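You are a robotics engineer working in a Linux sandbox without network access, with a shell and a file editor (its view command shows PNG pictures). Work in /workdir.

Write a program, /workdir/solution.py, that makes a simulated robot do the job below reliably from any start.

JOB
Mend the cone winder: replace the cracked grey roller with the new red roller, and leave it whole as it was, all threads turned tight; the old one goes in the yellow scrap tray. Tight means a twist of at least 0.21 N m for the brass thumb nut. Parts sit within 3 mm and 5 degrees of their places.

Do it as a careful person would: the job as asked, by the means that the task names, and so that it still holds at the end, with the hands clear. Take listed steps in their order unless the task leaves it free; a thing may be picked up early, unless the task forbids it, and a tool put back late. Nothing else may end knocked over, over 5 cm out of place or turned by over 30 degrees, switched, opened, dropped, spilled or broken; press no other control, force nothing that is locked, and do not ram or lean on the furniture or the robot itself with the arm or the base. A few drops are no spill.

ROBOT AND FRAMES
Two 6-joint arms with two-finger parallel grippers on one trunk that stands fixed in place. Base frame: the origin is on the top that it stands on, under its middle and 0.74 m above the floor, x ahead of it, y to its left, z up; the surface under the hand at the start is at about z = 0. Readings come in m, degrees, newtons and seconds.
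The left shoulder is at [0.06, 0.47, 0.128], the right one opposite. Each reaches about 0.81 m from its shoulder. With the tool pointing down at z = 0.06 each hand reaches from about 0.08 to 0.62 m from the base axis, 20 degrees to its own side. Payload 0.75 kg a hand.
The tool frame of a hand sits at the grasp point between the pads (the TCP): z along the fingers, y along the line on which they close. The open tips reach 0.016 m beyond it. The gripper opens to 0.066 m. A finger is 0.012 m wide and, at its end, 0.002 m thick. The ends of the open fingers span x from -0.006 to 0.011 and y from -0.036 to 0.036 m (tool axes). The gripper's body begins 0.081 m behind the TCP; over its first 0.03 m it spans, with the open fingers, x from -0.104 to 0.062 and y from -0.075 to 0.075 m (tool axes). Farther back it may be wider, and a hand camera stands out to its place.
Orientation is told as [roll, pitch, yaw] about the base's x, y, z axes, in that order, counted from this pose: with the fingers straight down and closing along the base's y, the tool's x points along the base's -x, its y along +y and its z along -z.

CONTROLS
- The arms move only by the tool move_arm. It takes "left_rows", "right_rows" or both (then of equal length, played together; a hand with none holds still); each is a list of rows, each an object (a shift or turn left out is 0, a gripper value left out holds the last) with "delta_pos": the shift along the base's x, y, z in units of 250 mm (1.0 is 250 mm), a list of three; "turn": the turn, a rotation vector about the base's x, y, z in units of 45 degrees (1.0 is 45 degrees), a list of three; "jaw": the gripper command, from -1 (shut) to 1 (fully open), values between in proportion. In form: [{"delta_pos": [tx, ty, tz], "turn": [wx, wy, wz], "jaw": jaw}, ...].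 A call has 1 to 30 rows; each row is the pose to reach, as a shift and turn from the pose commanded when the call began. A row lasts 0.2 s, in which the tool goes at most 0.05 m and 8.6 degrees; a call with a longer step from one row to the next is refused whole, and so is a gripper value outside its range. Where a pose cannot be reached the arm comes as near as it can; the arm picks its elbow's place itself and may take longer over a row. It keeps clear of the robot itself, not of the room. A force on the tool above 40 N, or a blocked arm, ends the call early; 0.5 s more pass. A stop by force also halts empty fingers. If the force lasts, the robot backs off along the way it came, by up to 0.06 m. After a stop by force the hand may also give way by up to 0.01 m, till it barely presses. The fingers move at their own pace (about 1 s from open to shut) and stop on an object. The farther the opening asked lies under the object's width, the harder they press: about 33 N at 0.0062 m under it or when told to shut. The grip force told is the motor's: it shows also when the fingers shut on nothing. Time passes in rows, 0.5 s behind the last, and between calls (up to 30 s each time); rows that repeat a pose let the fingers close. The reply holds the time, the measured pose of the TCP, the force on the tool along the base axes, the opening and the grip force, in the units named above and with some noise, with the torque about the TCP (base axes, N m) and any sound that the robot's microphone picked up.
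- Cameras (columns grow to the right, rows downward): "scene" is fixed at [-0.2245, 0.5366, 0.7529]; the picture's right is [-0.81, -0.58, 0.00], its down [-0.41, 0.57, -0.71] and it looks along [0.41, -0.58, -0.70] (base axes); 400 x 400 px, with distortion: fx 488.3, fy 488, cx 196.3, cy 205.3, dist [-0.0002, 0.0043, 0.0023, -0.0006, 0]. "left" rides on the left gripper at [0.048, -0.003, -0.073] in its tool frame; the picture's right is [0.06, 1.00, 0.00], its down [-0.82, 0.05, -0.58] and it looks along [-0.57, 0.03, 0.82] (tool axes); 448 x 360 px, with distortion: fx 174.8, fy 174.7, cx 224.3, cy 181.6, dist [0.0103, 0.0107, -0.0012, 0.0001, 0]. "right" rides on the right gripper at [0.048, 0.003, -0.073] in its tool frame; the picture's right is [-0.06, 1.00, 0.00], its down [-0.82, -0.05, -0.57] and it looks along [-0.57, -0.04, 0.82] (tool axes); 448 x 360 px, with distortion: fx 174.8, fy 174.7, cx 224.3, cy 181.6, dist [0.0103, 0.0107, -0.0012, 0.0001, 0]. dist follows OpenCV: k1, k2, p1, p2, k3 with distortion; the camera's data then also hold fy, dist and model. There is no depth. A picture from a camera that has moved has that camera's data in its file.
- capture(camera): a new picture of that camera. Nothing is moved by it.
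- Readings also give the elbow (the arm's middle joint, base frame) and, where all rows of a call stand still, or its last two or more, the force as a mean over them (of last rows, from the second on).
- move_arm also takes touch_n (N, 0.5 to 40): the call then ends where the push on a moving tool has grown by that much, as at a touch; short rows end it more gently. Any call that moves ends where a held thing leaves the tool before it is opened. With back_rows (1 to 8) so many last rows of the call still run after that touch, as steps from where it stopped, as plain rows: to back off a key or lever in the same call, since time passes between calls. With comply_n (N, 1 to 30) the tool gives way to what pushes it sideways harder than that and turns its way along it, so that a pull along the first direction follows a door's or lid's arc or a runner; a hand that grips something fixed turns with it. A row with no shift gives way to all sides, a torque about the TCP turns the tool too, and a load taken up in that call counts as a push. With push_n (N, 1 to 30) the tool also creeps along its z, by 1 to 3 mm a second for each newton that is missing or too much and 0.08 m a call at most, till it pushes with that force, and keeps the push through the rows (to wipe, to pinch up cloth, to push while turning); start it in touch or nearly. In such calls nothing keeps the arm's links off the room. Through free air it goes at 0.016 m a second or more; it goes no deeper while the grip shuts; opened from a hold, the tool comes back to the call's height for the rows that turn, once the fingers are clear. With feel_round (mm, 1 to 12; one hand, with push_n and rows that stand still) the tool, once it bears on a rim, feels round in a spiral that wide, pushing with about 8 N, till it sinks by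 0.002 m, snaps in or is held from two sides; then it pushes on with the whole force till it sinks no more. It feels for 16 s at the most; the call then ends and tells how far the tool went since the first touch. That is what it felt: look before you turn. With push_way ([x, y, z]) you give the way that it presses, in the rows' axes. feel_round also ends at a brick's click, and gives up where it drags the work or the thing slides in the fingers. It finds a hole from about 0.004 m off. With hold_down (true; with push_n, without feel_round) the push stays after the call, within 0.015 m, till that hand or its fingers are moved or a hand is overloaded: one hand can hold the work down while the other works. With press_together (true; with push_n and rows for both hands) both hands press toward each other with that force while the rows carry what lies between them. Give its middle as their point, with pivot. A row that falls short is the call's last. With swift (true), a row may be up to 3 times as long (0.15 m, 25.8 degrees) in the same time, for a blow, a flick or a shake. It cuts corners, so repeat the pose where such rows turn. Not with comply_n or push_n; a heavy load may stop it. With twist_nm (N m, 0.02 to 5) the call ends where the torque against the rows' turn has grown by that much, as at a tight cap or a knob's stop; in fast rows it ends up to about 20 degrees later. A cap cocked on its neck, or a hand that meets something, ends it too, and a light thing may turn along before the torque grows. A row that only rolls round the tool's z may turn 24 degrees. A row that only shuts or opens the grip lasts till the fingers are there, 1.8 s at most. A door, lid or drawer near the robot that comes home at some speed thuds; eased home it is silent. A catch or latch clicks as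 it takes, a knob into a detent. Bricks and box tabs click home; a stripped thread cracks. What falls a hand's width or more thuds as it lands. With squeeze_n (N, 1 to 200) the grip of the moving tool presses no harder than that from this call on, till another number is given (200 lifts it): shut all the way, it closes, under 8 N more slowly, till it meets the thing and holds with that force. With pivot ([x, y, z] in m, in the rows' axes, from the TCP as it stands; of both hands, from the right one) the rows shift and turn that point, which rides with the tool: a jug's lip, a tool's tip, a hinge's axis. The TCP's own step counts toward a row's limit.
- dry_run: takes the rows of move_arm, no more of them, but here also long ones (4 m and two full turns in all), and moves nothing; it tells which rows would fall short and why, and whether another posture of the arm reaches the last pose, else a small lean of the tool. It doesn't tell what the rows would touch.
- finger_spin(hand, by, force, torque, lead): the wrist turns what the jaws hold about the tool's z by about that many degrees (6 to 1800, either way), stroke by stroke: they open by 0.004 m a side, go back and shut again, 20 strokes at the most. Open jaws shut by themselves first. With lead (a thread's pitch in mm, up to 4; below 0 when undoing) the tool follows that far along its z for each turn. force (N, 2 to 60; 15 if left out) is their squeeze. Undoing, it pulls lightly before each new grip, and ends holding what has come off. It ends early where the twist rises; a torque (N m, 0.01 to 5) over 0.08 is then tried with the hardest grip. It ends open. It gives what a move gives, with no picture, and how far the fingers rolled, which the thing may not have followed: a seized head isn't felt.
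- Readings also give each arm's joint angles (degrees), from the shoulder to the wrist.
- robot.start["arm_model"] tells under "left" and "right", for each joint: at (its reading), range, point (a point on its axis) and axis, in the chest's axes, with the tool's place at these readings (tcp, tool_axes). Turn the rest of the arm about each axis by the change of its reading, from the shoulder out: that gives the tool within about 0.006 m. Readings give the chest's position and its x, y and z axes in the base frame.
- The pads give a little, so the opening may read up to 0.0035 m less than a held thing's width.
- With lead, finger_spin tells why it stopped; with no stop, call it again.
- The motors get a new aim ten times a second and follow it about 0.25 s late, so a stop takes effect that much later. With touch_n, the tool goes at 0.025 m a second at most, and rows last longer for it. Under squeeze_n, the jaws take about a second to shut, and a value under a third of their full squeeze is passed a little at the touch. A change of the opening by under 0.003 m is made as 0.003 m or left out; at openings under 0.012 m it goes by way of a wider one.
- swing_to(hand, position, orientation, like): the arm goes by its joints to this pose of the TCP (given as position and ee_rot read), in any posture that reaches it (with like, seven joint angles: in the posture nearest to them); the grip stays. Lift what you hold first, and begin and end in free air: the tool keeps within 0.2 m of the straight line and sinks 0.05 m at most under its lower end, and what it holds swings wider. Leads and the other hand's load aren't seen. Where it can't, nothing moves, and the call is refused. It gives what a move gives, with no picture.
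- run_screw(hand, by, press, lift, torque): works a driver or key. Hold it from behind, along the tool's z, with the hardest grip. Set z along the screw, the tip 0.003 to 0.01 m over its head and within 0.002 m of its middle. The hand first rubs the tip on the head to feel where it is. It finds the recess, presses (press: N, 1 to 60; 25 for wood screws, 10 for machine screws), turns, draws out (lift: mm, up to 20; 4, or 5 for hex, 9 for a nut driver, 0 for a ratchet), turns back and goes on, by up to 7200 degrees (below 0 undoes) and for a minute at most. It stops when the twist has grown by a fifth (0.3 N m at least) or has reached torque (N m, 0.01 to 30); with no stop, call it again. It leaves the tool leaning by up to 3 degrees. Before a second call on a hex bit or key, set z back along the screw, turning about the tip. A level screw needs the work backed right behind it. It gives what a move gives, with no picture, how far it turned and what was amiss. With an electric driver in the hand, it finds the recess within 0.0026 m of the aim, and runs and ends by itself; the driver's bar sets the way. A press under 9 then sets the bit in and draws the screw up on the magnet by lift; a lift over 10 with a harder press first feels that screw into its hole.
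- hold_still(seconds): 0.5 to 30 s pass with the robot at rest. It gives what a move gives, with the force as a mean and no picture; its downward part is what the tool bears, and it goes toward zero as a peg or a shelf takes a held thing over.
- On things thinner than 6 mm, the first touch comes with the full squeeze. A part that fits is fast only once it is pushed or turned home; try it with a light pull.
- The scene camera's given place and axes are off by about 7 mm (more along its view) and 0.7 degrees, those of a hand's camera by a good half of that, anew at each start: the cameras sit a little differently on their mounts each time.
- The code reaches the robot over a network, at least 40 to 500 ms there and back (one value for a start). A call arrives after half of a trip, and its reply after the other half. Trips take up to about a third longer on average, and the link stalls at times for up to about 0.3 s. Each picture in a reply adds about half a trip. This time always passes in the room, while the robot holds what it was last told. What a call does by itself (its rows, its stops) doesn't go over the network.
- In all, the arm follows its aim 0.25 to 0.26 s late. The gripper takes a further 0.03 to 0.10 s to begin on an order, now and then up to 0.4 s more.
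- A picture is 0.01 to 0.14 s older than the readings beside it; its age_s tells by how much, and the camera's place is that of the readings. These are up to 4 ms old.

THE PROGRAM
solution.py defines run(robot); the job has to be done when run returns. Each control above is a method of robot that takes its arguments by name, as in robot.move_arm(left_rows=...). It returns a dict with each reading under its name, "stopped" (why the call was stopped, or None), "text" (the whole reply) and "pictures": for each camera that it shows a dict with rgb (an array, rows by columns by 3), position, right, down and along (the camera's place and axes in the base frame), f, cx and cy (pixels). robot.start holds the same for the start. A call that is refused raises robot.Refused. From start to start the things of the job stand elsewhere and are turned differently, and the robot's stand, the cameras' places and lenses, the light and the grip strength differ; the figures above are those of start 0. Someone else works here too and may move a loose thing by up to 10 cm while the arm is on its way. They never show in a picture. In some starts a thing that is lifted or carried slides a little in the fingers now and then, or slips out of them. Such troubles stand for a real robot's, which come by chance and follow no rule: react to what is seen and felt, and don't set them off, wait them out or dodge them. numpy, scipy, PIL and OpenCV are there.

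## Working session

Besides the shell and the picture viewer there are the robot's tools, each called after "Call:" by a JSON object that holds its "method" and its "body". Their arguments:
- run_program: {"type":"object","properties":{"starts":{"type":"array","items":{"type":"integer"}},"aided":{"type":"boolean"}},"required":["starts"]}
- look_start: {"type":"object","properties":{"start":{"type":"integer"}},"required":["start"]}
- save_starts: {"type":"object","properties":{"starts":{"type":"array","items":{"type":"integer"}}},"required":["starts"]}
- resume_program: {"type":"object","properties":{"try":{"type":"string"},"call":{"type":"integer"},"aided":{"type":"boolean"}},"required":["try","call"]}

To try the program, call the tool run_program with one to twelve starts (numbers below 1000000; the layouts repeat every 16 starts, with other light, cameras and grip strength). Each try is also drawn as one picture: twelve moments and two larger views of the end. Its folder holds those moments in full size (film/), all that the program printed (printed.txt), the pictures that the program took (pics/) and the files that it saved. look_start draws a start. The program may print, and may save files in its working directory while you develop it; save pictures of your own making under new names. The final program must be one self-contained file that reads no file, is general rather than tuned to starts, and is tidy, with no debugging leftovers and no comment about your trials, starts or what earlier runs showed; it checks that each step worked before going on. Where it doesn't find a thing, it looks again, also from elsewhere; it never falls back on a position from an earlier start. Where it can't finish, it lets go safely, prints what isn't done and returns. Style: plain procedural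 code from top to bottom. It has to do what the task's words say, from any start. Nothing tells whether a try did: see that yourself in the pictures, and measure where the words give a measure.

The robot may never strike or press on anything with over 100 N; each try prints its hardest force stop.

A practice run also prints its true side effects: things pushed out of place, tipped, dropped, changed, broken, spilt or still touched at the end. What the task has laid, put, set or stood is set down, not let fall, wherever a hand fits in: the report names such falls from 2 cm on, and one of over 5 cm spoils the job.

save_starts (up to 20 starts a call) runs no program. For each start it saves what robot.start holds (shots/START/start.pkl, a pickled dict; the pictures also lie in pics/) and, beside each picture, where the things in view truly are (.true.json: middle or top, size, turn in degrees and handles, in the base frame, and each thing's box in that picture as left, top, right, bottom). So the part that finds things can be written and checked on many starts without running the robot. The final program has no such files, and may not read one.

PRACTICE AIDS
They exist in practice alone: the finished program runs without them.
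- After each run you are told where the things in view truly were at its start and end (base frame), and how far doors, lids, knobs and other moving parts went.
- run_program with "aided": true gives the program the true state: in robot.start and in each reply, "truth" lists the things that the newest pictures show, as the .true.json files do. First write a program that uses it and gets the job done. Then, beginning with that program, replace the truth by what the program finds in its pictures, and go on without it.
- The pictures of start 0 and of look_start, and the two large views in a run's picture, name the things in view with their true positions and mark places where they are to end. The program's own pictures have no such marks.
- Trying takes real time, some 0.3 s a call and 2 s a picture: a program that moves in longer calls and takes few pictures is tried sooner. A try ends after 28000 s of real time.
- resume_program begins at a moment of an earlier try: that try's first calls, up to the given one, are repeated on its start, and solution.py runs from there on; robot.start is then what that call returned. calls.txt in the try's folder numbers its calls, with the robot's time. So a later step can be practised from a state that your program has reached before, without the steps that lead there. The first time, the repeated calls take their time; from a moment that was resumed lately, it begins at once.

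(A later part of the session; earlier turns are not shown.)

```bash
cd /workdir && cat src/c_see.py src/d_model.py
```

```text
# ---------------------------------------------------------------- outlines in pictures

def project(view, camera, points):
    pic = view.picture
    local = (np.asarray(points) - camera[:3, 3]) @ camera[:3, :3]
    depth = np.maximum(local[..., 2], MM)
    x, y = np.clip(local[..., 0] / depth, -3, 3), np.clip(local[..., 1] / depth, -3, 3)
    k1, k2, p1, p2, k3 = pic["dist"]
    r = x * x + y * y
    gain = 1 + r * (k1 + r * (k2 + r * k3))
    return np.stack([pic["cx"] + pic["f"] * (x * gain + 2 * p1 * x * y + p2 * (r + 2 * x * x)),
                     pic["cy"] + pic["fy"] * (y * gain + p1 * (r + 2 * y * y) + 2 * p2 * x * y)], -1)


def sample(image, pixels, outside=None):
    pixels = pixels.astype(np.float32)
    border = cv2.BORDER_REPLICATE if outside is None else cv2.BORDER_CONSTANT
    return cv2.remap(image, pixels[..., 0], pixels[..., 1], cv2.INTER_LINEAR, borderMode=border,
                     borderValue=outside or 0)


def profiles(view, pixels, normals, steps):
    """The colours along each normal, averaged a little along the edge."""
    along = normals[:, ::-1] * [1, -1]
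    line = steps[None, :, None] * normals[:, None]
    return sum(sample(view.image, (pixels + side * along)[:, None] + line) for side in (-1, 0, 1)) / 3


def find_edges(view, pixels, normals, tone, reach):
    """How far along each outward normal the tone ends, and how sharply."""
    steps = np.arange(-reach - 3, reach + 3.01, 0.5)
    slope = 2 * gaussian_filter1d(np.log(profiles(view, pixels, normals, steps) + 12), 1.6, axis=1, order=1,
                                  mode="nearest")
    if tone == ANY:
        slope = np.linalg.norm(slope - 0.6 * slope.mean(2, keepdims=True), axis=2)
    else:
        slope = -slope @ np.array(tone)
    best = np.argmax(slope * np.exp(-0.5 * (steps / (1.2 * reach)) ** 2) * (np.abs(steps) <= reach), axis=1)
    offset, strength = steps[best], slope[np.arange(len(best)), best]
    for _ in range(2):
        colours = profiles(view, pixels + offset[:, None] * normals, normals, np.arange(-2.5, 2.51, 0.5)) ** 2.2
        outer = colours[:, -2:].mean(1)
        contrast = colours[:, :2].mean(1) - outer
        cover = ((colours[:, 2:-2] - outer[:, None]) * contrast[:, None]).sum((1, 2))
        offset = offset + np.clip(0.5 * cover / ((contrast ** 2).sum(1) + 1e-6) - 1.75, -0.6, 0.6)
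    return offset, strength


def segments(body, eye):
    """The pairs of corners that make up a convex body's outline from this eye."""
    low, high = body.low, body.high
    n = len(low)
    i = np.arange(n)
    j = (i + 1) % n
    up = high.mean(0) - low.mean(0)
    side = (np.cross(low[j] - low, high - low) * (eye - low)).sum(1) > 0
    top, bottom = up @ (eye - high[0]) > 0, up @ (eye - low[0]) < 0
    kinds = {"t": np.c_[i + n, j + n][side != top], "b": np.c_[i, j][side != bottom],
             "s": np.c_[j, j + n][side != side[j]]}
    return np.vstack([kinds[kind] for kind in body.edges])


def outline(view, camera, body):
    """Evenly spread points of the body's outline, their pixels and outward normals."""
    corners = np.vstack([body.low, body.high])
    seen = project(view, camera, corners)
    pairs = segments(body, camera[:3, 3])
    lengths = np.clip(np.linalg.norm(seen[pairs[:, 1]] - seen[pairs[:, 0]], axis=1), 1e-6, 500)
    ends = np.r_[0, np.cumsum(lengths)]
    marks = np.arange(1.25, ends[-1], 2.5)
    k = np.searchsorted(ends, marks) - 1
    a, b = corners[pairs[k, 0]], corners[pairs[k, 1]]
    points = a + (b - a) * ((marks - ends[k]) / lengths[k])[:, None]
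    pixels, normals = edge_normals(view, camera, points, b - a)
    inward = ((pixels - project(view, camera, corners.mean(0))) * normals).sum(1) < 0
    normals[inward] *= -1
    return points, pixels, normals


def edge_normals(view, camera, points, tangents):
    pixels = project(view, camera, points)
    normals = (project(view, camera, points + 1e-4 * tangents) - pixels)[:, ::-1] * [-1, 1]
    return pixels, normals / (np.linalg.norm(normals, axis=1)[:, None] + 1e-12)


def cover(mask, view, camera, corners, margin=2):
    hull = cv2.convexHull(np.round(project(view, camera, corners)).astype(np.int32))
    cv2.fillConvexPoly(mask, hull, 1)
    if margin:
        cv2.polylines(mask, [hull], True, 1, 2 * margin + 1)


def hidden(view, things=(), margin=2):
    """The pixels that the fingers, the picture's rim and these (bodies, pose) pairs hide."""
    mask = np.ones(view.image.shape[:2], np.uint8)
    mask[3:-3, 3:-3] = 0
    if view.tool is not None:
        for corners in finger_hulls(view.width):
            cover(mask, view, view.camera, apply(view.tool, corners), margin)
    for bodies, pose in things:
        for body in bodies:
            cover(mask, view, view.camera, apply(pose, np.vstack([body.low, body.high])), margin)
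    return mask


def is_free(mask, pixels):
    index = np.clip(np.round(pixels).astype(int), 0, [mask.shape[1] - 1, mask.shape[0] - 1])
    return mask[index[..., 1], index[..., 0]] == 0


def match_edges(view, bodies, pose, mask, reach):
    """Pairs the visible outlines of the bodies, listed front to back, with edges of the picture."""
    camera = inverse(pose) @ view.camera
    mask = mask.copy()
    found = [np.zeros((0, 8))]
    for body in bodies:
        if body.tone is not None and reach <= body.reach:
            points, pixels, normals = outline(view, camera, body)
            free = is_free(mask, pixels)
            if free.any():
                points, pixels, normals = points[free], pixels[free], normals[free]
                offset, strength = find_edges(view, pixels, normals, body.tone, reach)
                found.append(np.c_[points, pixels + offset[:, None] * normals, normals, strength > 0.025])
        if body.hides:
            cover(mask, view, camera, np.vstack([body.low, body.high]))
    found = np.vstack(found)
    return found[found[:, 7] > 0, :7], len(found)


def edge_misses(view, camera, found):
    return ((project(view, camera, found[:, :3]) - found[:, 3:5]) * found[:, 5:7]).sum(1)


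def fit(view, bodies, guess, sigma, mask, reaches=(8, 5, 3, 2), start=None):
    """Fits a thing's pose to the picture; sigma tells how far it may lie from the guess, in its own axes."""
    x = np.zeros(6) if start is None else gap(np.eye(4), inverse(guess) @ start)
    info, good, count = np.zeros((6, 6)), 0, 0
    for reach in reaches:
        found, count = match_edges(view, bodies, guess @ twist(x), mask, reach)
        if len(found) < 8:
            return SimpleNamespace(pose=guess, info=np.zeros((6, 6)), share=0.0, count=0)
        noise = max(1.0, reach / 2)

        def misses(y):
            return edge_misses(view, inverse(guess @ twist(y)) @ view.camera, found) / noise

        x, info = solve(misses, x, sigma, soft=0.45, rounds=2)
        good = int((np.abs(misses(x)) * noise < 0.7).sum())
    return SimpleNamespace(pose=guess @ twist(x), info=info, share=good / count, count=good)


def plane_pixels(view, xs, ys, height):
    return project(view, view.camera, np.stack(np.meshgrid(xs, ys, [height], indexing="ij"), -1)[:, :, 0])


def edge_map(view, mask, xs, ys, height, tone):
    """The directions of the edges on a level plane: signed for a tone, else as doubled angles."""
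    pixels = plane_pixels(view, xs, ys, height)
    light = cv2.GaussianBlur(np.log(sample(view.image, pixels) + 12), (0, 0), 1.2)
    dx, dy = np.gradient(light, axis=(0, 1))
    if tone == ANY:
        dx, dy = [d - 0.6 * d.mean(2, keepdims=True) for d in (dx, dy)]
        edges = ((dx + 1j * dy) ** 2).sum(2) / ((dx ** 2 + dy ** 2).sum(2) + 0.025 ** 2)
    else:
        edges = -(dx + 1j * dy) @ np.array(tone)
        edges /= np.hypot(np.abs(edges), 0.03)
    return edges * is_free(mask, pixels)


def ring_marks(ring, cell):
    """Evenly spread points of a level ring and its outward normals, as complex numbers."""
    corners = np.r_[ring, ring[:1]] @ [1, 1j, 0]
    ends = np.r_[0, np.cumsum(np.abs(np.diff(corners)))]
    marks = np.arange(cell / 2, ends[-1], cell)
    sides = np.diff(corners)[np.searchsorted(ends, marks) - 1]
    return np.interp(marks, ends, corners), -1j * sides / np.abs(sides)


def search(view, bodies, mask, centre, radius, yaws, cell, count):
    """The upright poses within radius of centre that match the picture's edges best."""
    outlined = [b for b in bodies if b.tone is not None and b.reach > 5]
    half = int(max(np.hypot(*b.low[:, :2].T).max() for b in outlined) / cell) + 2
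    steps = np.arange(-half - int(radius / cell), half + int(radius / cell) + 1) * cell
    xs, ys = centre[0] + steps, centre[1] + steps
    scores = np.zeros((len(yaws), len(steps) - 2 * half, len(steps) - 2 * half))
    for body in outlined:
        for ring in [body.high] + [body.low] * int(body.high[0, 2] - body.low[0, 2] > 0.03):
            edges = edge_map(view, mask, xs, ys, centre[2] + ring[0, 2], body.tone)
            points, normals = ring_marks(ring, cell)
            for score, spin in zip(scores, np.exp(1j * np.array(yaws))):
                pattern = np.zeros((2 * half + 1, 2 * half + 1), complex)
                index = np.round(points * spin / cell) + half * (1 + 1j)
                np.add.at(pattern, (index.real.astype(int), index.imag.astype(int)),
                          (normals * spin) ** (2 if body.tone == ANY else 1))
                for part in (np.real, np.imag):
                    score += cv2.matchTemplate(np.float32(part(edges)), np.float32(part(pattern)), cv2.TM_CCORR)
    poses = []
    for _ in range(count):
        k, i, j = np.unravel_index(scores.argmax(), scores.shape)
        poses.append(flat(xs[i + half], ys[j + half], yaws[k], centre[2]))
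        scores[:, max(i - 5, 0):i + 6, max(j - 5, 0):j + 6] = -np.inf
    return poses


# ---------------------------------------------------------------- shapes, in mm
# The winder's frame lies on the table under the roller's pin, its x toward the yarn guide, its y along the bar.

ANY = "any"
BLUE = (0.0, -1.0, 1.0)
WARM = (0.7, 0.0, -0.7)
RED = (0.7, -0.7, 0.0)
YELLOW = (0.4, 0.3, -0.7)
DARK = (-0.3, -0.3, -0.3)


def body(low, high, tone=None, edges="tbs", reach=99, hides=True):
    """A convex body between two rings of corners; one without a tone only hides what lies behind it."""
    return SimpleNamespace(low=low * MM, high=high * MM, tone=tone, edges=edges, reach=reach, hides=hides)


def cone(x, y, r0, z0, r1, z1, *args, **kwargs):
    angle = np.arange(36) * 10 * DEG
    rings = [np.c_[x + r * np.cos(angle), y + r * np.sin(angle), z + 0 * angle] for r, z in ((r0, z0), (r1, z1))]
    return body(*rings, *args, **kwargs)


def rim(x, y, r, z, tone, reach=99):
    return cone(x, y, r, z - 0.02, r, z, tone, "tb", reach, False)


def slab(x0, x1, y0, y1, z0, z1, round_by, *args, **kwargs):
    r = round_by
    corners = []
    for k, centre in enumerate([(x1 - r, y1 - r), (x0 + r, y1 - r), (x0 + r, y0 + r), (x1 - r, y0 + r)]):
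        angle = (k + np.linspace(0, 1, 7 if r > 3 else 2)) * np.pi / 2
        corners.append(centre + r * np.c_[np.cos(angle), np.sin(angle)])
    corners = np.vstack(corners)
    return body(*[np.c_[corners, np.full(len(corners), z)] for z in (z0, z1)], *args, **kwargs)


def placed(bodies, pose, reach=99):
    """The bodies at this pose; their edges count only once a fit is within reach pixels."""
    return [SimpleNamespace(**{**vars(b), "low": apply(pose, b.low), "high": apply(pose, b.high),
                               "reach": min(b.reach, reach)}) for b in bodies]


def roller_shape(tone):
    return [rim(0, 0, 4.35, 48, DARK, 5), rim(0, 0, 8, 48, ANY, 5), cone(0, 0, 8, 16, 8, 48, ANY, "s", 3),
            cone(0, 0, 20, 0, 20, 16, tone)]


CORE = [rim(0, 0, 4.55, 85, DARK, 5), rim(0, 0, 11.55, 85, ANY), cone(0, 0, 23, 0, 13.2, 83, ANY, "sb")]
NUT = [rim(0, 0, 3.35, 15, DARK, 3), rim(0, 0, 13.75, 15, ANY), cone(0, 0, 13.75, 3.5, 13.75, 15, ANY, "b", 2)]
BAR = [rim(0, 0, 8.8, 8, ANY, 3), rim(47, 0, 3.8, 8, ANY, 2), rim(-47, 0, 3.8, 8, ANY, 2),
       slab(-60.7, 60.7, -12.75, 12.75, 0.2, 7.9, 0.2, ANY)]
TRAY = [slab(-70, 70, -70, 70, 2, 25, 12, YELLOW)]
GUIDE = [slab(69, 73, 11, 33, 82, 103, 1), cone(71, 22, 2, 19, 2, 85), cone(71, 22, 6, 14, 6, 19)]
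BASE = [cone(0, 47, 9, 14, 8, 40), cone(0, -47, 9, 14, 8, 40), cone(-110, 0, 7, 32, 7, 68),
        cone(-73, 0, 52, 28.4, 52, 31.5, WARM), slab(16.35, 76.3, -42.05, -28.05, 13.98, 14, 0.1, WARM, hides=False),
        slab(-137, 81.7, -64.25, 64.25, 3.9, 13.05, 15.6, BLUE)]

# A finger's gripping face: x of its two long edges at the tip, how they spread behind it, and the tip's z.
FINGER = SimpleNamespace(far=-2.5 * MM, near=8.2 * MM, spread=0.303, tip=17.5 * MM, back=0.7 * MM, taper=0.06)


def part(shape, seat, hold, width, tips):
    return SimpleNamespace(shape=shape, seat=seat, hold=hold * MM, width=width * MM, tips=np.array(tips) * MM)


# Each part: its shape, its foot's place on the winder (turned as the hand comes), the height at which the pads take
# it, the opening read there, and the heights of the tips that it has to pass on its way down.
PARTS = {
    "core": part(CORE, flat(0, 0, 180 * DEG, 0.056), 54, 34.7, [98]),
    "far nut": part(NUT, flat(0, 0.047, 90 * DEG, 0.048), 14.5, 26.4, [58]),
    "near nut": part(NUT, flat(0, -0.047, 90 * DEG, 0.048), 14.5, 26.4, [58]),
    "bar": part(BAR, flat(0, 0, 90 * DEG, 0.040), 10.5, 25.2, [66, 58]),
    "grey roller": part(roller_shape(ANY), flat(0, 0, 180 * DEG, 0.018), 38, 15.0, [98]),
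    "red roller": part(roller_shape(RED), flat(0, 0, 180 * DEG, 0.018), 38, 15.0, [98]),
}
PAD = (0, 0, 0.008)  # the middle of the pads' grip, in the tool's frame


def grip_on(name, lean=0.0):
    """The pose in the tool's frame in which a part is taken; a nut has to lie on the wrist's axis."""
    aside = 0 if "nut" in name else 2.5 * MM
    return inverse(shift(0, 0, PARTS[name].hold) @ down(0, lean) @ shift(-aside, 0, -PAD[2]))


def winder_bodies(fitted, before=None, reach=0):
    """The winder with parts at these lifts over their seats, front to back; with before, only what hides that part."""
    roller = any("roller" in name for name in fitted)
    posts = [cone(0, y, 3, 48 if "bar" in fitted else 40, 3, 58) for y in (47, -47)]
    pin = [cone(0, 0, 4, 66, 4, 98), cone(0, 0, 8, 48, 8, 66)] if roller else [cone(0, 0, 4, 18, 4, 98)]
    bodies = list(GUIDE)
    for name, each in PARTS.items():
        bodies += {"far nut": pin, "bar": posts}.get(name, [])
        if name == before:
            return bodies
        if name in fitted:
            bodies += placed(each.shape, raised(each.seat, fitted[name]), reach)
    return bodies + BASE


def finger_hulls(width):
    def section(side, z, x0, x1, thick):
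        return [[x, side * (width / 2 + y * MM), z * MM] for x in (x0 * MM, x1 * MM) for y in (0, thick)]

    hulls = []
    for side in (-1, 1):
        hulls.append(np.array(section(side, 17.5, -2.5, 9, 3) + section(side, -50, -23, 30, 33)))
        hulls.append(np.array(section(side, -45, -21, 36, 36) + section(side, -66, -42, 36, 36)))
    return hulls


def finger_edges(width):
    """Points on the edges of both gripping faces, and the edges' directions."""
    f = FINGER
    points, tangents = [], []
    for side in (-1, 1):
        far, near = np.linspace(3, 58, 22) * MM, np.linspace(3, 38, 16) * MM
        across = f.far + (f.near - f.far) * np.linspace(0.2, 0.8, 6)
        for x, behind, tangent in [(f.far - f.spread * far, far, [-f.spread, 0, -1]),
                                   (f.near + f.spread * near, near, [-f.spread, 0, 1]),
                                   (across, 0 * across, [-1, 0, 0])]:
            points.append(np.c_[x, side * (width / 2 + f.back + f.taper * behind), f.tip - behind])
            tangents.append(np.tile(side * np.array(tangent), (len(x), 1)))
    return np.vstack(points), np.vstack(tangents)
```

```bash
cd /workdir && cat src/e_cal.py && sed -n 1,330p src/f_job.py
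```

```text
# ---------------------------------------------------------------- calibration

def fit_fingers(arm, views):
    """Finds where the camera sits on the hand from the fingers' edges; gives that and its information."""
    steps = np.arange(-13, 13.1, 1.0) * MM
    grid = np.stack(np.meshgrid(steps, steps, steps), -1).reshape(-1, 3)
    score = -0.02 * (grid ** 2).sum(1) / (8 * MM) ** 2
    for view in views:
        points, tangents = finger_edges(view.width)
        normals = edge_normals(view, arm.mount, points, tangents)[1]
        light = cv2.GaussianBlur(np.log(view.image.mean(2) + 20), (0, 0), 1.2)
        pixels = project(view, arm.mount, points[None] - grid[:, None])
        slope = sum(sample(cv2.Sobel(light, -1, 1 - k, k), pixels) * normals[:, k] for k in (0, 1))
        score += np.clip(slope / 0.4, -0.3, 1).mean(1) / len(views)
    x = np.r_[grid[score.argmax()], 0, 0, 0]
    for reach in (3, 2, 2):
        founds = []
        for view in views:
            points, tangents = finger_edges(view.width)
            pixels, normals = edge_normals(view, moved(arm.mount, x), points, tangents)
            offset, strength = find_edges(view, pixels, normals, DARK, reach)
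            keep = (strength > 0.06) & (np.abs(pixels - [224, 180]) < [218, 174]).all(1)
            founds.append(np.c_[points, pixels + offset[:, None] * normals, normals][keep])

        def misses(y):
            each = [edge_misses(v, moved(arm.mount, y), found) for v, found in zip(views, founds)]
            return np.concatenate(each) / np.sqrt(len(views))

        x, info = solve(misses, x, CAL_SIGMA[:6], soft=0.4 / np.sqrt(len(views)), rounds=2)
    return x, info


def calibrate(arm, views, fits, fingers):
    """Solves for the arm's calibration from sightings of the winder; gives the winder's pose and each misfit."""
    slack = np.diag(np.r_[[0.4 * MM] * 3, [0.12 * DEG] * 3] ** 2)
    sights = []
    for view, found in zip(views, fits):
        seen = inverse(view.camera) @ found.pose
        spread = np.linalg.inv(found.info + np.eye(6)) + slack
        sights.append((view, seen, np.linalg.cholesky(np.linalg.inv(spread)).T))
    mount, mount_info = fingers
    mount_root = np.linalg.cholesky(np.linalg.inv(
        np.linalg.inv(mount_info + np.eye(6)) + np.diag(np.r_[[0.5 * MM] * 3, [0.2 * DEG] * 3] ** 2))).T

    def misses(x):
        out = [mount_root @ (x[:6] - mount)]
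        for view, seen, root in sights:
            camera = forward(arm, view.q + bend(x, view.torque))[0] @ true_mount(arm, x)
            out.append(root @ gap(np.eye(4), inverse(flat(*x[18:])) @ camera @ seen))
        return np.concatenate(out)

    rough = [*fits[-1].pose[:2, 3], yaw_of(fits[-1].pose)]
    x = np.r_[mount, arm.cal[6:], rough]
    sigma, mean = np.r_[CAL_SIGMA, 1, 1, 1], np.r_[CAL_MEAN, rough]
    x = solve(misses, x, sigma, mean, rounds=2)[0]
    x = solve(misses, x, sigma, mean, soft=3, rounds=2)[0]
    arm.cal = x[:18]
    arm.pose = true_pose(arm, arm.q)
    return flat(*x[18:]), np.linalg.norm(misses(x).reshape(-1, 6), axis=1)


# ---------------------------------------------------------------- getting about

class Trouble(Exception):
    """A step did not work."""


def must(worked, why):
    if not worked:
        raise Trouble(why)


HAND_YAW = {"left": -90 * DEG, "right": 90 * DEG}  # keeps the gripper's long side off the far edge of the table
LOOKOUTS = {"right": [(0.18, -0.15), (0.19, -0.3), (0.33, -0.5), (0.18, -0.02)],
            "left": [(0.18, 0.24), (0.18, 0.08), (0.25, 0.33)]}
GATE = (0.19, -0.31)   # the way between the winder and the right arm's side of the table
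SIDE = -0.42           # where that side begins


def polar(arm, point):
    """A point's distance and bearing from the arm's shoulder."""
    dx, dy = point[:2] - arm.points[0, :2]
    return np.hypot(dx, dy), np.arctan2(dy, dx)


def lowest(arm, pose):
    """The height of the fingertips, or of the foot of what they hold."""
    return (pose @ arm.grip)[2, 3] if arm.held else apply(pose, [0, 0, FINGER.tip])[2]


def move(arm, goal, pace=0.03):
    must(travel(arm, goal, pace), "the %s arm was stopped: %s" % (arm.name, arm.reply["stopped"]))
    check_hold(arm)


def holds(arm):
    return abs(arm.width - PARTS[arm.held].width) < 4 * MM


def check_hold(arm):
    must(not arm.held or holds(arm), "the %s slipped" % arm.held)


def clear_height(job):
    return 0.155 if "core" in job.fitted else 0.115


def rise(job, arm):
    missing = clear_height(job) - lowest(arm, arm.pose)
    if missing > 5 * MM:
        move(arm, raised(arm.pose, missing), 0.015)


def go_over(job, arm, goal):
    """Goes to the goal, or above it where it lies low, at a height that clears the winder."""
    rise(job, arm)
    goal = raised(goal, max(0, clear_height(job) - lowest(arm, goal)))
    if arm.name == "right" and (arm.pose[1, 3] < SIDE) != (goal[1, 3] < SIDE):
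        move(arm, shift(*GATE, max(goal[2, 3], arm.pose[2, 3])) @ down(HAND_YAW["right"]))
    move(arm, goal)


def look_down(job, arm, x, y, height=0.22):
    go_over(job, arm, shift(x, y, height) @ down(HAND_YAW[arm.name], -10 * DEG))
    return capture(arm)


def retire(job, arm):
    x, y = (0.25, 0.35) if arm.name == "left" else (0.24, -0.39)
    go_over(job, arm, shift(x, y, 0.24) @ down(HAND_YAW[arm.name] / 2))


# ---------------------------------------------------------------- finding things

ALL_ROUND = np.arange(-180, 180, 5) * DEG
UNKNOWN = np.r_[[20 * MM] * 2, 15 * MM, [4 * DEG] * 2, 6 * DEG]    # how far a thing may lie from a guess
LOOSE = np.r_[[8 * MM] * 2, 4 * MM, [1 * DEG] * 2, 6 * DEG]
KNOWN = np.r_[[3 * MM] * 2, 1.5 * MM, [0.3 * DEG] * 2, 1 * DEG]
SEATED = np.r_[[0.7 * MM] * 2, 5 * MM, [1 * DEG] * 2, 2 * DEG]
IN_HAND = np.r_[4 * MM, 0.5 * MM, 1.5 * MM, 0.5 * DEG, 1.5 * DEG, 0.5 * DEG]


def level(pose, height=0.0):
    return flat(*pose[:2, 3], yaw_of(pose), height)


def blind(arm, view, margin=2):
    return hidden(view, [(PARTS[arm.held].shape, view.tool @ arm.grip)] if arm.held else [], margin)


def is_good(found, count):
    return found.share > 0.6 and found.count >= count


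def find(view, bodies, mask, centre, radius, yaws, sigma, count):
    """The fits of a thing anywhere near centre that match the picture well, the best first."""
    cell = 4 * MM if np.abs(bodies[-1].low).max() > 0.065 else 2 * MM
    fits = [fit(view, bodies, pose, sigma, mask, (10, 7, 5, 3, 2, 2) if cell > 3 * MM else (5, 3, 2, 2))
            for pose in search(view, bodies, mask, centre, radius, yaws, cell, 5)]
    return sorted([f for f in fits if is_good(f, count)], key=lambda f: -f.share * f.count)


def find_winder(job, arm, sigma):
    for x, y in LOOKOUTS[arm.name][::3] * 2 if arm.name == "right" else [(0.18, 0.08), (0.2, 0.15)] * 2:
        view = look_down(job, arm, x, y, 0.25)
        fits = find(view, winder_bodies(job.fitted), blind(arm, view, 6), (x, y, 0), 0.3, ALL_ROUND, sigma, 80)
        if fits:
            arm.winder = level(fits[0].pose)
            return
    raise Trouble("the winder is not to be seen")


def look(job, arm):
    """Measures the winder, and how the part in the hand sits, in one picture."""
    view = capture(arm)
    if arm.held:
        see_grip(arm, view)
    bodies, mask = winder_bodies(job.fitted), blind(arm, view)
    found = fit(view, bodies, level(arm.winder), KNOWN, mask, (5, 3, 2, 2))
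    if not is_good(found, 60):
        found = fit(view, bodies, level(arm.winder), LOOSE, mask, (14, 10, 7, 5, 3, 2, 2))
    must(is_good(found, 60), "the winder is not where it was")
    arm.winder = found.pose
    return view


def see_grip(arm, view):
    shape, mask, guess = PARTS[arm.held].shape, hidden(view, margin=1), view.tool @ arm.grip
    found = fit(view, shape, guess, IN_HAND, mask, (5, 3, 2, 2))
    if arm.tied and not is_good(found, 35):
        return
    if not is_good(found, 35):
        found = fit(view, shape, guess, 3 * IN_HAND, mask, (16, 12, 8, 5, 3, 2, 2))
    must(is_good(found, 35), "the %s is not to be seen in the hand" % arm.held)
    arm.grip = inverse(view.tool) @ found.pose


def seat_offset(job, arm, view, name):
    """How far a part is seen from its place on the winder; None if it isn't seen there."""
    each = PARTS[name]
    mask = hidden(view, [(winder_bodies(job.fitted, name), arm.winder)])
    seat = arm.winder @ each.seat
    found = fit(view, each.shape, raised(seat, job.fitted.get(name, 0)), SEATED, mask, (7, 5, 3, 2, 2))
    return gap(seat, found.pose) if is_good(found, 20) else None


def see_loose(arm, view, shape, near, radius):
    """The pose of the thing of this shape that stands nearest to a place, or None."""
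    yaws = ALL_ROUND[:36] if shape is BAR else ALL_ROUND[:18] if shape is TRAY else [0.0]
    fits = find(view, shape, blind(arm, view, 3), near, radius, yaws, LOOSE, 50 if shape is TRAY else 25)
    fits = [f for f in fits if f.share > fits[0].share - 0.2]
    return min((f.pose for f in fits), key=lambda pose: np.linalg.norm(pose[:3, 3] - near), default=None)


def locate(job, arm, name):
    """Looks for a loose thing where it was last, then from all over this arm's side."""
    shape = TRAY if name == "tray" else PARTS[name].shape
    last = job.places.get(name)
    for x, y in ([] if last is None else [last[:2, 3]]) + LOOKOUTS[arm.name] * 2:
        view = look_down(job, arm, x, y, 0.14 if last is not None and name != "tray" else 0.22)
        pose = see_loose(arm, view, shape, (x, y, 0.0), 0.22)
        if pose is not None:
            job.places[name] = pose
            return pose
        last = None
    raise Trouble("the %s is not to be seen" % name)


# Looks that calibrate an arm: outward from the pin, sideways, height, roll, lean and opening.
SURVEY = [(-0.06, 0, 0.19, 0, -12, 0.066), (-0.1, 0, 0.13, 0, 0, 0.05), (-0.09, -0.03, 0.175, 35, 0, 0.04),
          (-0.02, 0, 0.18, -45, 0, 0.066), (0.02, 0, 0.185, -85, 0, 0.05), (0, 0, 0.185, -110, -15, 0.066),
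          (-0.05, 0, 0.22, -30, 10, 0.033), (-0.02, 0, 0.18, 0, 25, 0.066)]


def survey(job, arm):
    """Calibrates the arm on the winder, seen from several sides; False if the looks don't agree."""
    views, fits, fingers = [], [], None
    side = 1 if arm.name == "right" else -1
    for out, across, height, roll, lean, width in SURVEY:
        distance, bearing = polar(arm, arm.winder[:3, 3])
        reach = 0.52 + 0.2 * np.sin(min(lean, 20) * DEG) - 0.7 * (height - 0.13)
        goal = flat(*arm.points[0, :2], bearing) @ shift(min(distance + out, reach), side * across, height)
        arm.jaw = 2 * width / OPEN - 1
        if height > arm.pose[2, 3] + 0.03:
            move(arm, raised(arm.pose, 0.03))
        move(arm, goal @ down(side * roll * DEG, lean * DEG))
        view = capture(arm)
        found = fit(view, winder_bodies(job.fitted, reach=3), arm.winder, UNKNOWN / min(1 + len(views), 4),
                    hidden(view, margin=3), (14, 9, 5, 3, 2, 2))
        if not is_good(found, 60):
            continue
        views.append(view)
        fits.append(found)
        if len(views) in (1, 4, 7):
            fingers = fit_fingers(arm, views)
        arm.winder, misfits = calibrate(arm, views, fits, fingers)
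    return len(views) >= 6 and misfits[1:].max() < 8


def get_bearings(job, arm):
    for _ in range(3):
        find_winder(job, arm, UNKNOWN)
        if survey(job, arm):
            return
    raise Trouble("the %s arm's looks at the winder don't agree" % arm.name)


def choose_places(job, arm):
    """Picks bare patches of table on the right arm's side for the parts that come off."""
    cell = 4 * MM
    xs, ys = np.arange(0.1, 0.6, cell), np.arange(-0.8, -0.3, cell)
    gx, gy = np.meshgrid(xs, ys, indexing="ij")
    distance = np.hypot(gx - arm.points[0, 0], gy - arm.points[0, 1])
    wanted = (distance > 0.21) & (distance < 0.44) & (gx > 0.22) & (gy < SIDE - 0.04)
    bare = np.zeros(gx.shape, np.uint8)
    for x, y in [(0.32, -0.45), (0.36, -0.58)]:
        view = look_down(job, arm, x, y)
        pixels = plane_pixels(view, xs, ys, 0.0)
        light = np.log(cv2.GaussianBlur(sample(view.image, pixels), (0, 0), 0.8) + 10)
        hue, seen = light - light.mean(2, keepdims=True), is_free(hidden(view, margin=4), pixels)
        usual = np.median(hue[seen & wanted], axis=0)
        bare |= seen & (np.linalg.norm(hue - usual, axis=2) < 0.5 * np.linalg.norm(usual) + 0.02)
    for name, needs, takes in [("far nut", 0.05, 0.02), ("near nut", 0.05, 0.02), ("bar", 0.08, 0.05),
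                               ("core", 0.08, 0.06)]:
        room = cv2.distanceTransform(bare, cv2.DIST_L2, 5) * cell
        cost = np.hypot(gx - 0.26, gy - SIDE) + 20 * np.maximum(needs - room, 0) + 9 * ~wanted
        i, j = np.unravel_index(cost.argmin(), cost.shape)
        must(room[i, j] > 0.6 * needs, "there is no room on the table for the %s" % name)
        job.spots[name] = flat(xs[i], ys[j], HAND_YAW["right"])
        bare[np.hypot(gx - xs[i], gy - ys[j]) < takes] = 0


# ---------------------------------------------------------------- taking and setting down

def open_for(arm, name):
    arm.jaw = 2 * (PARTS[name].width + (0.02 if name == "core" else 0.016)) / OPEN - 1


def shut_on(arm, name, grip, squeeze=25):
    set_jaw(arm, 0, squeeze_n=squeeze)
    must(abs(arm.width - PARTS[name].width) < 3 * MM, "the fingers missed the %s" % name)
    arm.held, arm.grip = name, grip


def let_go(arm, margin=0.016):
    set_jaw(arm, PARTS[arm.held].width + margin)
    arm.held, arm.tied = None, False


def foot(arm):
    return arm.grip[:3, 3]


def take_from_table(job, arm, name):
    grip, shape = grip_on(name), PARTS[name].shape
    arm.jaw = 1.0
    pose = locate(job, arm, name)
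    open_for(arm, name)
    for above in (0.06, 0.03):
        turned = wrap(yaw_of(pose) - HAND_YAW[arm.name], np.pi) if shape is BAR else 0
        goal = flat(*pose[:2, 3], HAND_YAW[arm.name] + turned, pose[2, 3]) @ inverse(grip)
        if above > 0.05:
            go_over(job, arm, goal)
        move(arm, raised(goal, above))
        view = capture(arm)
        found = fit(view, shape, level(pose, pose[2, 3]), LOOSE, hidden(view), (8, 5, 3, 2, 2))
        must(is_good(found, 35), "the %s is not where it was" % name)
        pose = job.places[name] = found.pose
    turned = wrap(yaw_of(pose) - HAND_YAW[arm.name], np.pi) if shape is BAR else 0
    pose = flat(*apply(pose, [0, 0, PARTS[name].hold])[:2], HAND_YAW[arm.name] + turned, pose[2, 3])
    goal = pose @ inverse(grip)
    must(slide(arm, goal, PAD) and settle(arm, goal, PAD, height=1 * MM), "the hand did not get down to the %s" % name)
    shut_on(arm, name, inverse(arm.pose) @ pose)
    arm.grip[1, 3] = 0
    move(arm, raised(arm.pose, 0.02), 0.01)
    see_grip(arm, capture(arm))


def set_down(job, arm, spot):
    """Stands the held part on a level spot and lets go of it."""
    name = arm.held
    go_over(job, arm, spot @ inverse(arm.grip))
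    move(arm, raised(spot, 0.02) @ inverse(arm.grip), 0.02)
    see_grip(arm, capture(arm))
    move(arm, raised(spot, 0.008) @ inverse(arm.grip), 0.005)
    slide(arm, raised(spot, -10 * MM) @ inverse(arm.grip), foot(arm), 3.5 * MM, 2.5)
    job.places[name] = level(arm.pose @ arm.grip, spot[2, 3])
    let_go(arm)
    move(arm, raised(arm.pose, 0.035), 0.01)
    view = capture(arm)
    found = fit(view, PARTS[name].shape, job.places[name], LOOSE, hidden(view), (8, 5, 3, 2, 2))
    must(is_good(found, 30), "the %s does not stand where it was put" % name)
    job.places[name] = found.pose


def on_winder(arm, name, grip, lift=0.0, yaw=0.0, aside=(0, 0)):
    """The tool's pose that has a part, held so, this far over its place on the winder."""
    return arm.winder @ PARTS[name].seat @ flat(*aside, yaw, lift) @ inverse(grip)


def lift_of(arm):
    """How far the held part's foot is over its place on the winder."""
    return (inverse(arm.winder @ PARTS[arm.held].seat) @ arm.pose @ arm.grip)[2, 3]


def come_down_to(job, arm, name, grip, lift=0.0, yaw=0.0):
    """Brings the open fingers round a part that sits on the winder."""
    arm.jaw = 1.0
    go_over(job, arm, on_winder(arm, name, grip, lift, yaw))
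    look(job, arm)
    open_for(arm, name)
    move(arm, on_winder(arm, name, grip, lift + 0.03, yaw))
    look(job, arm)
    must(slide(arm, on_winder(arm, name, grip, lift, yaw), PAD), "the hand did not get down to the %s" % name)


def draw_off(job, arm):
    """Lifts the held part straight up until it is clear of the winder; False if it sticks."""
    name = arm.held
    yaw = yaw_of(inverse(arm.winder @ PARTS[name].seat) @ arm.pose @ arm.grip)
    clear = (0.058 if "nut" in name else 0.098) + 8 * MM - PARTS[name].seat[2, 3]
    went = slide(arm, on_winder(arm, name, arm.grip, clear, yaw), foot(arm), (3 if "nut" in name else 8) * MM, 7)
    check_hold(arm)
    if went:
        arm.tied = False
        job.fitted.pop(name, None)
        look(job, arm)
    return went


def take_off(job, arm, name):
```

```bash
cd /workdir && sed -n '330,$p' src/f_job.py
```

```text
def take_off(job, arm, name):
    lean, yaw = 0.0, 0.0
    if arm.name == "left":
        distance, bearing = polar(arm, arm.winder[:3, 3])
        lean = np.interp(distance, [0.48, 0.66], [0, 38 * DEG])
        yaw = bearing - yaw_of(arm.winder @ PARTS[name].seat)
    grip = grip_on(name, lean)
    come_down_to(job, arm, name, grip, yaw=yaw)
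    goal = on_winder(arm, name, grip, yaw=yaw)
    must(settle(arm, goal, PAD, 0.5 * MM), "the hand did not get round the %s" % name)
    shut_on(arm, name, inverse(arm.pose) @ goal @ grip)
    arm.tied = True
    look(job, arm)
    must(draw_off(job, arm), "the %s sticks" % name)


TRIES = np.array([(0, 0), (0, 0), (1, 0), (-1, 0), (0, 1), (0, -1), (2, 0), (-2, 0), (1, 1), (-1, -1), (1, -1),
                  (-1, 1)]) * 0.8 * MM


def pass_tip(job, arm, tip, depth):
    """Lowers the held part over a tip until it is that deep, trying round about where it is blocked."""
    name = arm.held
    entry = tip - PARTS[name].seat[2, 3]
    for aside in TRIES:
        slide(arm, on_winder(arm, name, arm.grip, entry + 4 * MM), foot(arm))
        look(job, arm)
        settle(arm, on_winder(arm, name, arm.grip, entry + 3 * MM, 0, aside), foot(arm), 0.3 * MM)
        arm.tied = True
        slide(arm, on_winder(arm, name, arm.grip, entry - depth - 2 * MM, 0, aside), foot(arm), 3 * MM)
        look(job, arm)
        if lift_of(arm) < entry - depth / 2:
            return
    raise Trouble("the %s does not go on" % name)


def put_on(job, arm):
    """Lowers the held part onto its place, a nut onto the start of its thread, and lets go."""
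    name = arm.held
    rest = FREE if "nut" in name else 0.0
    go_over(job, arm, on_winder(arm, name, arm.grip))
    look(job, arm)
    if "nut" in name:
        move(arm, on_winder(arm, name, arm.grip, 0.022), 0.02)
    for tip in PARTS[name].tips:
        pass_tip(job, arm, tip, 5 * MM)
    if lift_of(arm) > rest:
        slide(arm, on_winder(arm, name, arm.grip, rest - 4 * MM), foot(arm), (3 if rest else 6) * MM, 6)
        look(job, arm)
    must(lift_of(arm) < rest + 2 * MM, "the %s does not go down" % name)
    let_go(arm, 0.009 if rest else 0.016)
    job.fitted[name] = rest


def check_seat(job, arm, name):
    if lowest(arm, arm.pose) < PARTS[name].seat[2, 3] + PARTS[name].hold:
        slide(arm, raised(arm.pose, 0.02), PAD, 0.01)
    offset = seat_offset(job, arm, look(job, arm), name)
    must(offset is not None and np.linalg.norm(offset[:3]) < 3 * MM, "the %s does not sit in its place" % name)


# ---------------------------------------------------------------- the thumb nuts

SWING = 45 * DEG     # the open fingers clear the roller's pin within this roll to either side
STEP = 0.23 * MM     # what a stroke from side to side lifts a nut
FREE = 5.5 * MM      # the length of the thread
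TIGHT = 0.38         # the wrist's torque, its own friction included, at a nut that is well over 0.21 N m


def grip_nut(job, arm, name, yaw):
    grip = grip_on(name)
    goal = on_winder(arm, name, grip, job.fitted[name], yaw)
    must(settle(arm, goal, PAD, 0.8 * MM, 2.5 * MM, 6), "the hand is held up at the %s" % name)
    shut_on(arm, name, inverse(arm.pose) @ goal @ grip, 200)
    arm.tied = True


def roll(arm, by, **options):
    """Turns the hand about its own axis, counter-clockwise from above, the other joints slack."""
    q = arm.q.copy()
    q[5] += by * np.sign(forward(arm, q)[1][5, 5])
    return step_to(arm, q, **options)


def unscrew(job, arm, name):
    come_down_to(job, arm, name, grip_on(name), job.fitted[name])
    for stroke in range(int(job.fitted[name] / STEP) + 1, 45):
        grip_nut(job, arm, name, -SWING)
        must(roll(arm, 2 * SWING), "the %s does not turn" % name)
        job.fitted[name] = min(stroke * STEP, FREE)
        let_go(arm, 0.009)
        if stroke % 5 == 1:
            seat_offset(job, arm, look(job, arm), name)
        if stroke > 24 and stroke % 3 == 0:
            grip_nut(job, arm, name, 0.0)
            look(job, arm)
            if draw_off(job, arm):
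                return
            let_go(arm, 0.009)
    raise Trouble("the %s does not come off" % name)


def run_down(job, arm, name):
    """Turns a nut clockwise, stroke by stroke, until it meets the bar."""
    for stroke in range(1, 40):
        grip_nut(job, arm, name, SWING)
        free = roll(arm, -2 * SWING, twist_nm=0.25)
        let_go(arm, 0.009)
        job.fitted[name] = max(job.fitted[name] - STEP, 0)
        if stroke % 4 == 0 or not free:
            offset = seat_offset(job, arm, look(job, arm), name)
            must(offset is not None, "the %s is not on its stud" % name)
            job.fitted[name] = np.clip(offset[2], 0, FREE)
            if not free and offset[2] < 1.2 * MM:
                return
    raise Trouble("the %s does not run down" % name)


def tighten(job, arm, name):
    """Turns a nut on in small steps until two readings in a row show it tight; gives their torque."""
    for yaw in (SWING, SWING - 10 * DEG, SWING - 20 * DEG):
        grip_nut(job, arm, name, yaw)
        torques = [0.0]
        while len(torques) < 26 and min(torques[-2:]) < TIGHT:
            must(roll(arm, -2.5 * DEG), "the hand is held up at the %s" % name)
            torques.append(arm.reply[arm.name + "_ft_torque"][2])
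        let_go(arm, 0.009)
        if min(torques[-2:]) >= TIGHT:
            job.fitted[name] = 0.0
            return np.mean(torques[-2:])
    raise Trouble("the %s does not get tight" % name)


# ---------------------------------------------------------------- the job

def prepare(job, arm, name):
    if name == "core":
        retire(job, job.left)
        move(arm, shift(0.2, -0.2, 0.26) @ down(0))
    else:
        retire(job, job.right)
    get_bearings(job, arm)
    arm.jaw = 1.0
    if name == "core":
        choose_places(job, arm)


def fetch(job, arm, name):
    """Gets the part into the hand, from wherever it is."""
    if not arm.held:
        (take_from_table if name not in job.fitted else unscrew if "nut" in name else take_off)(job, arm, name)


def park(job, arm, name):
    fetch(job, arm, name)
    set_down(job, arm, job.spots[name])


def in_tray(arm, tray):
    return flat(*tray[:2, 3], polar(arm, tray[:3, 3])[1] + 90 * DEG, tray[2, 3] + 4 * MM)


def scrap(job, arm, name):
    tray = locate(job, arm, "tray")
    fetch(job, arm, name)
    go_over(job, arm, in_tray(arm, tray) @ inverse(arm.grip))
    view = capture(arm)
    found = fit(view, TRAY, level(tray, tray[2, 3]), UNKNOWN / 2, blind(arm, view), (12, 8, 5, 3, 2, 2))
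    must(is_good(found, 50), "the tray is not where it was")
    set_down(job, arm, in_tray(arm, found.pose))
    retire(job, arm)


def refit(job, arm, name):
    if name not in job.fitted:
        fetch(job, arm, name)
        put_on(job, arm)
    elif "nut" in name:
        come_down_to(job, arm, name, grip_on(name), job.fitted[name])
    if "nut" in name:
        run_down(job, arm, name)
        print("The %s is tight at %.2f N m." % (name, tighten(job, arm, name)))
        nudge(arm, on_winder(arm, name, grip_on(name)), PAD, 0)
    check_seat(job, arm, name)


def recover(job, arm, name):
    """Frees the hand from the winder, and looks where the winder and the part are now."""
    lost = arm.held and not holds(arm)
    if lost or arm.held in job.fitted and "nut" in name:
        let_go(arm)
    if arm.held and arm.tied:
        must(draw_off(job, arm), "the %s sticks" % name)
    if arm.winder is not None:
        find_winder(job, arm, LOOSE)
    if lost:
        go_over(job, arm, on_winder(arm, name, grip_on(name)))
        offset = seat_offset(job, arm, look(job, arm), name)
        job.fitted.pop(name, None)
        if offset is not None:
            job.fitted[name] = np.clip(offset[2], 0, FREE) if "nut" in name else 0.0


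STEPS = [(prepare, "right", "core"), (park, "right", "core"), (park, "right", "far nut"), (park, "right", "near nut"),
         (park, "right", "bar"), (prepare, "left", "grey roller"), (scrap, "left", "grey roller"),
         (refit, "right", "red roller"), (refit, "right", "bar"), (refit, "right", "far nut"),
         (refit, "right", "near nut"), (refit, "right", "core")]


def run(robot):
    job = SimpleNamespace(left=make_arm(robot, "left"), right=make_arm(robot, "right"), places={}, spots={},
                          fitted={name: 0.0 for name in PARTS if name != "red roller"})
    do_steps(job, STEPS)


def do_steps(job, steps):
    for step, side, name in steps:
        arm = getattr(job, side)
        for attempt in range(4):
            try:
                if attempt:
                    recover(job, arm, name)
                step(job, arm, name)
                break
            except (Trouble, arm.robot.Refused) as trouble:
                print("Trouble: %s." % trouble)
        else:
            print("Not done: %s %s" % (step.__name__, name))
            return
    retire(job, job.right)
    print("The winder is mended.")
```

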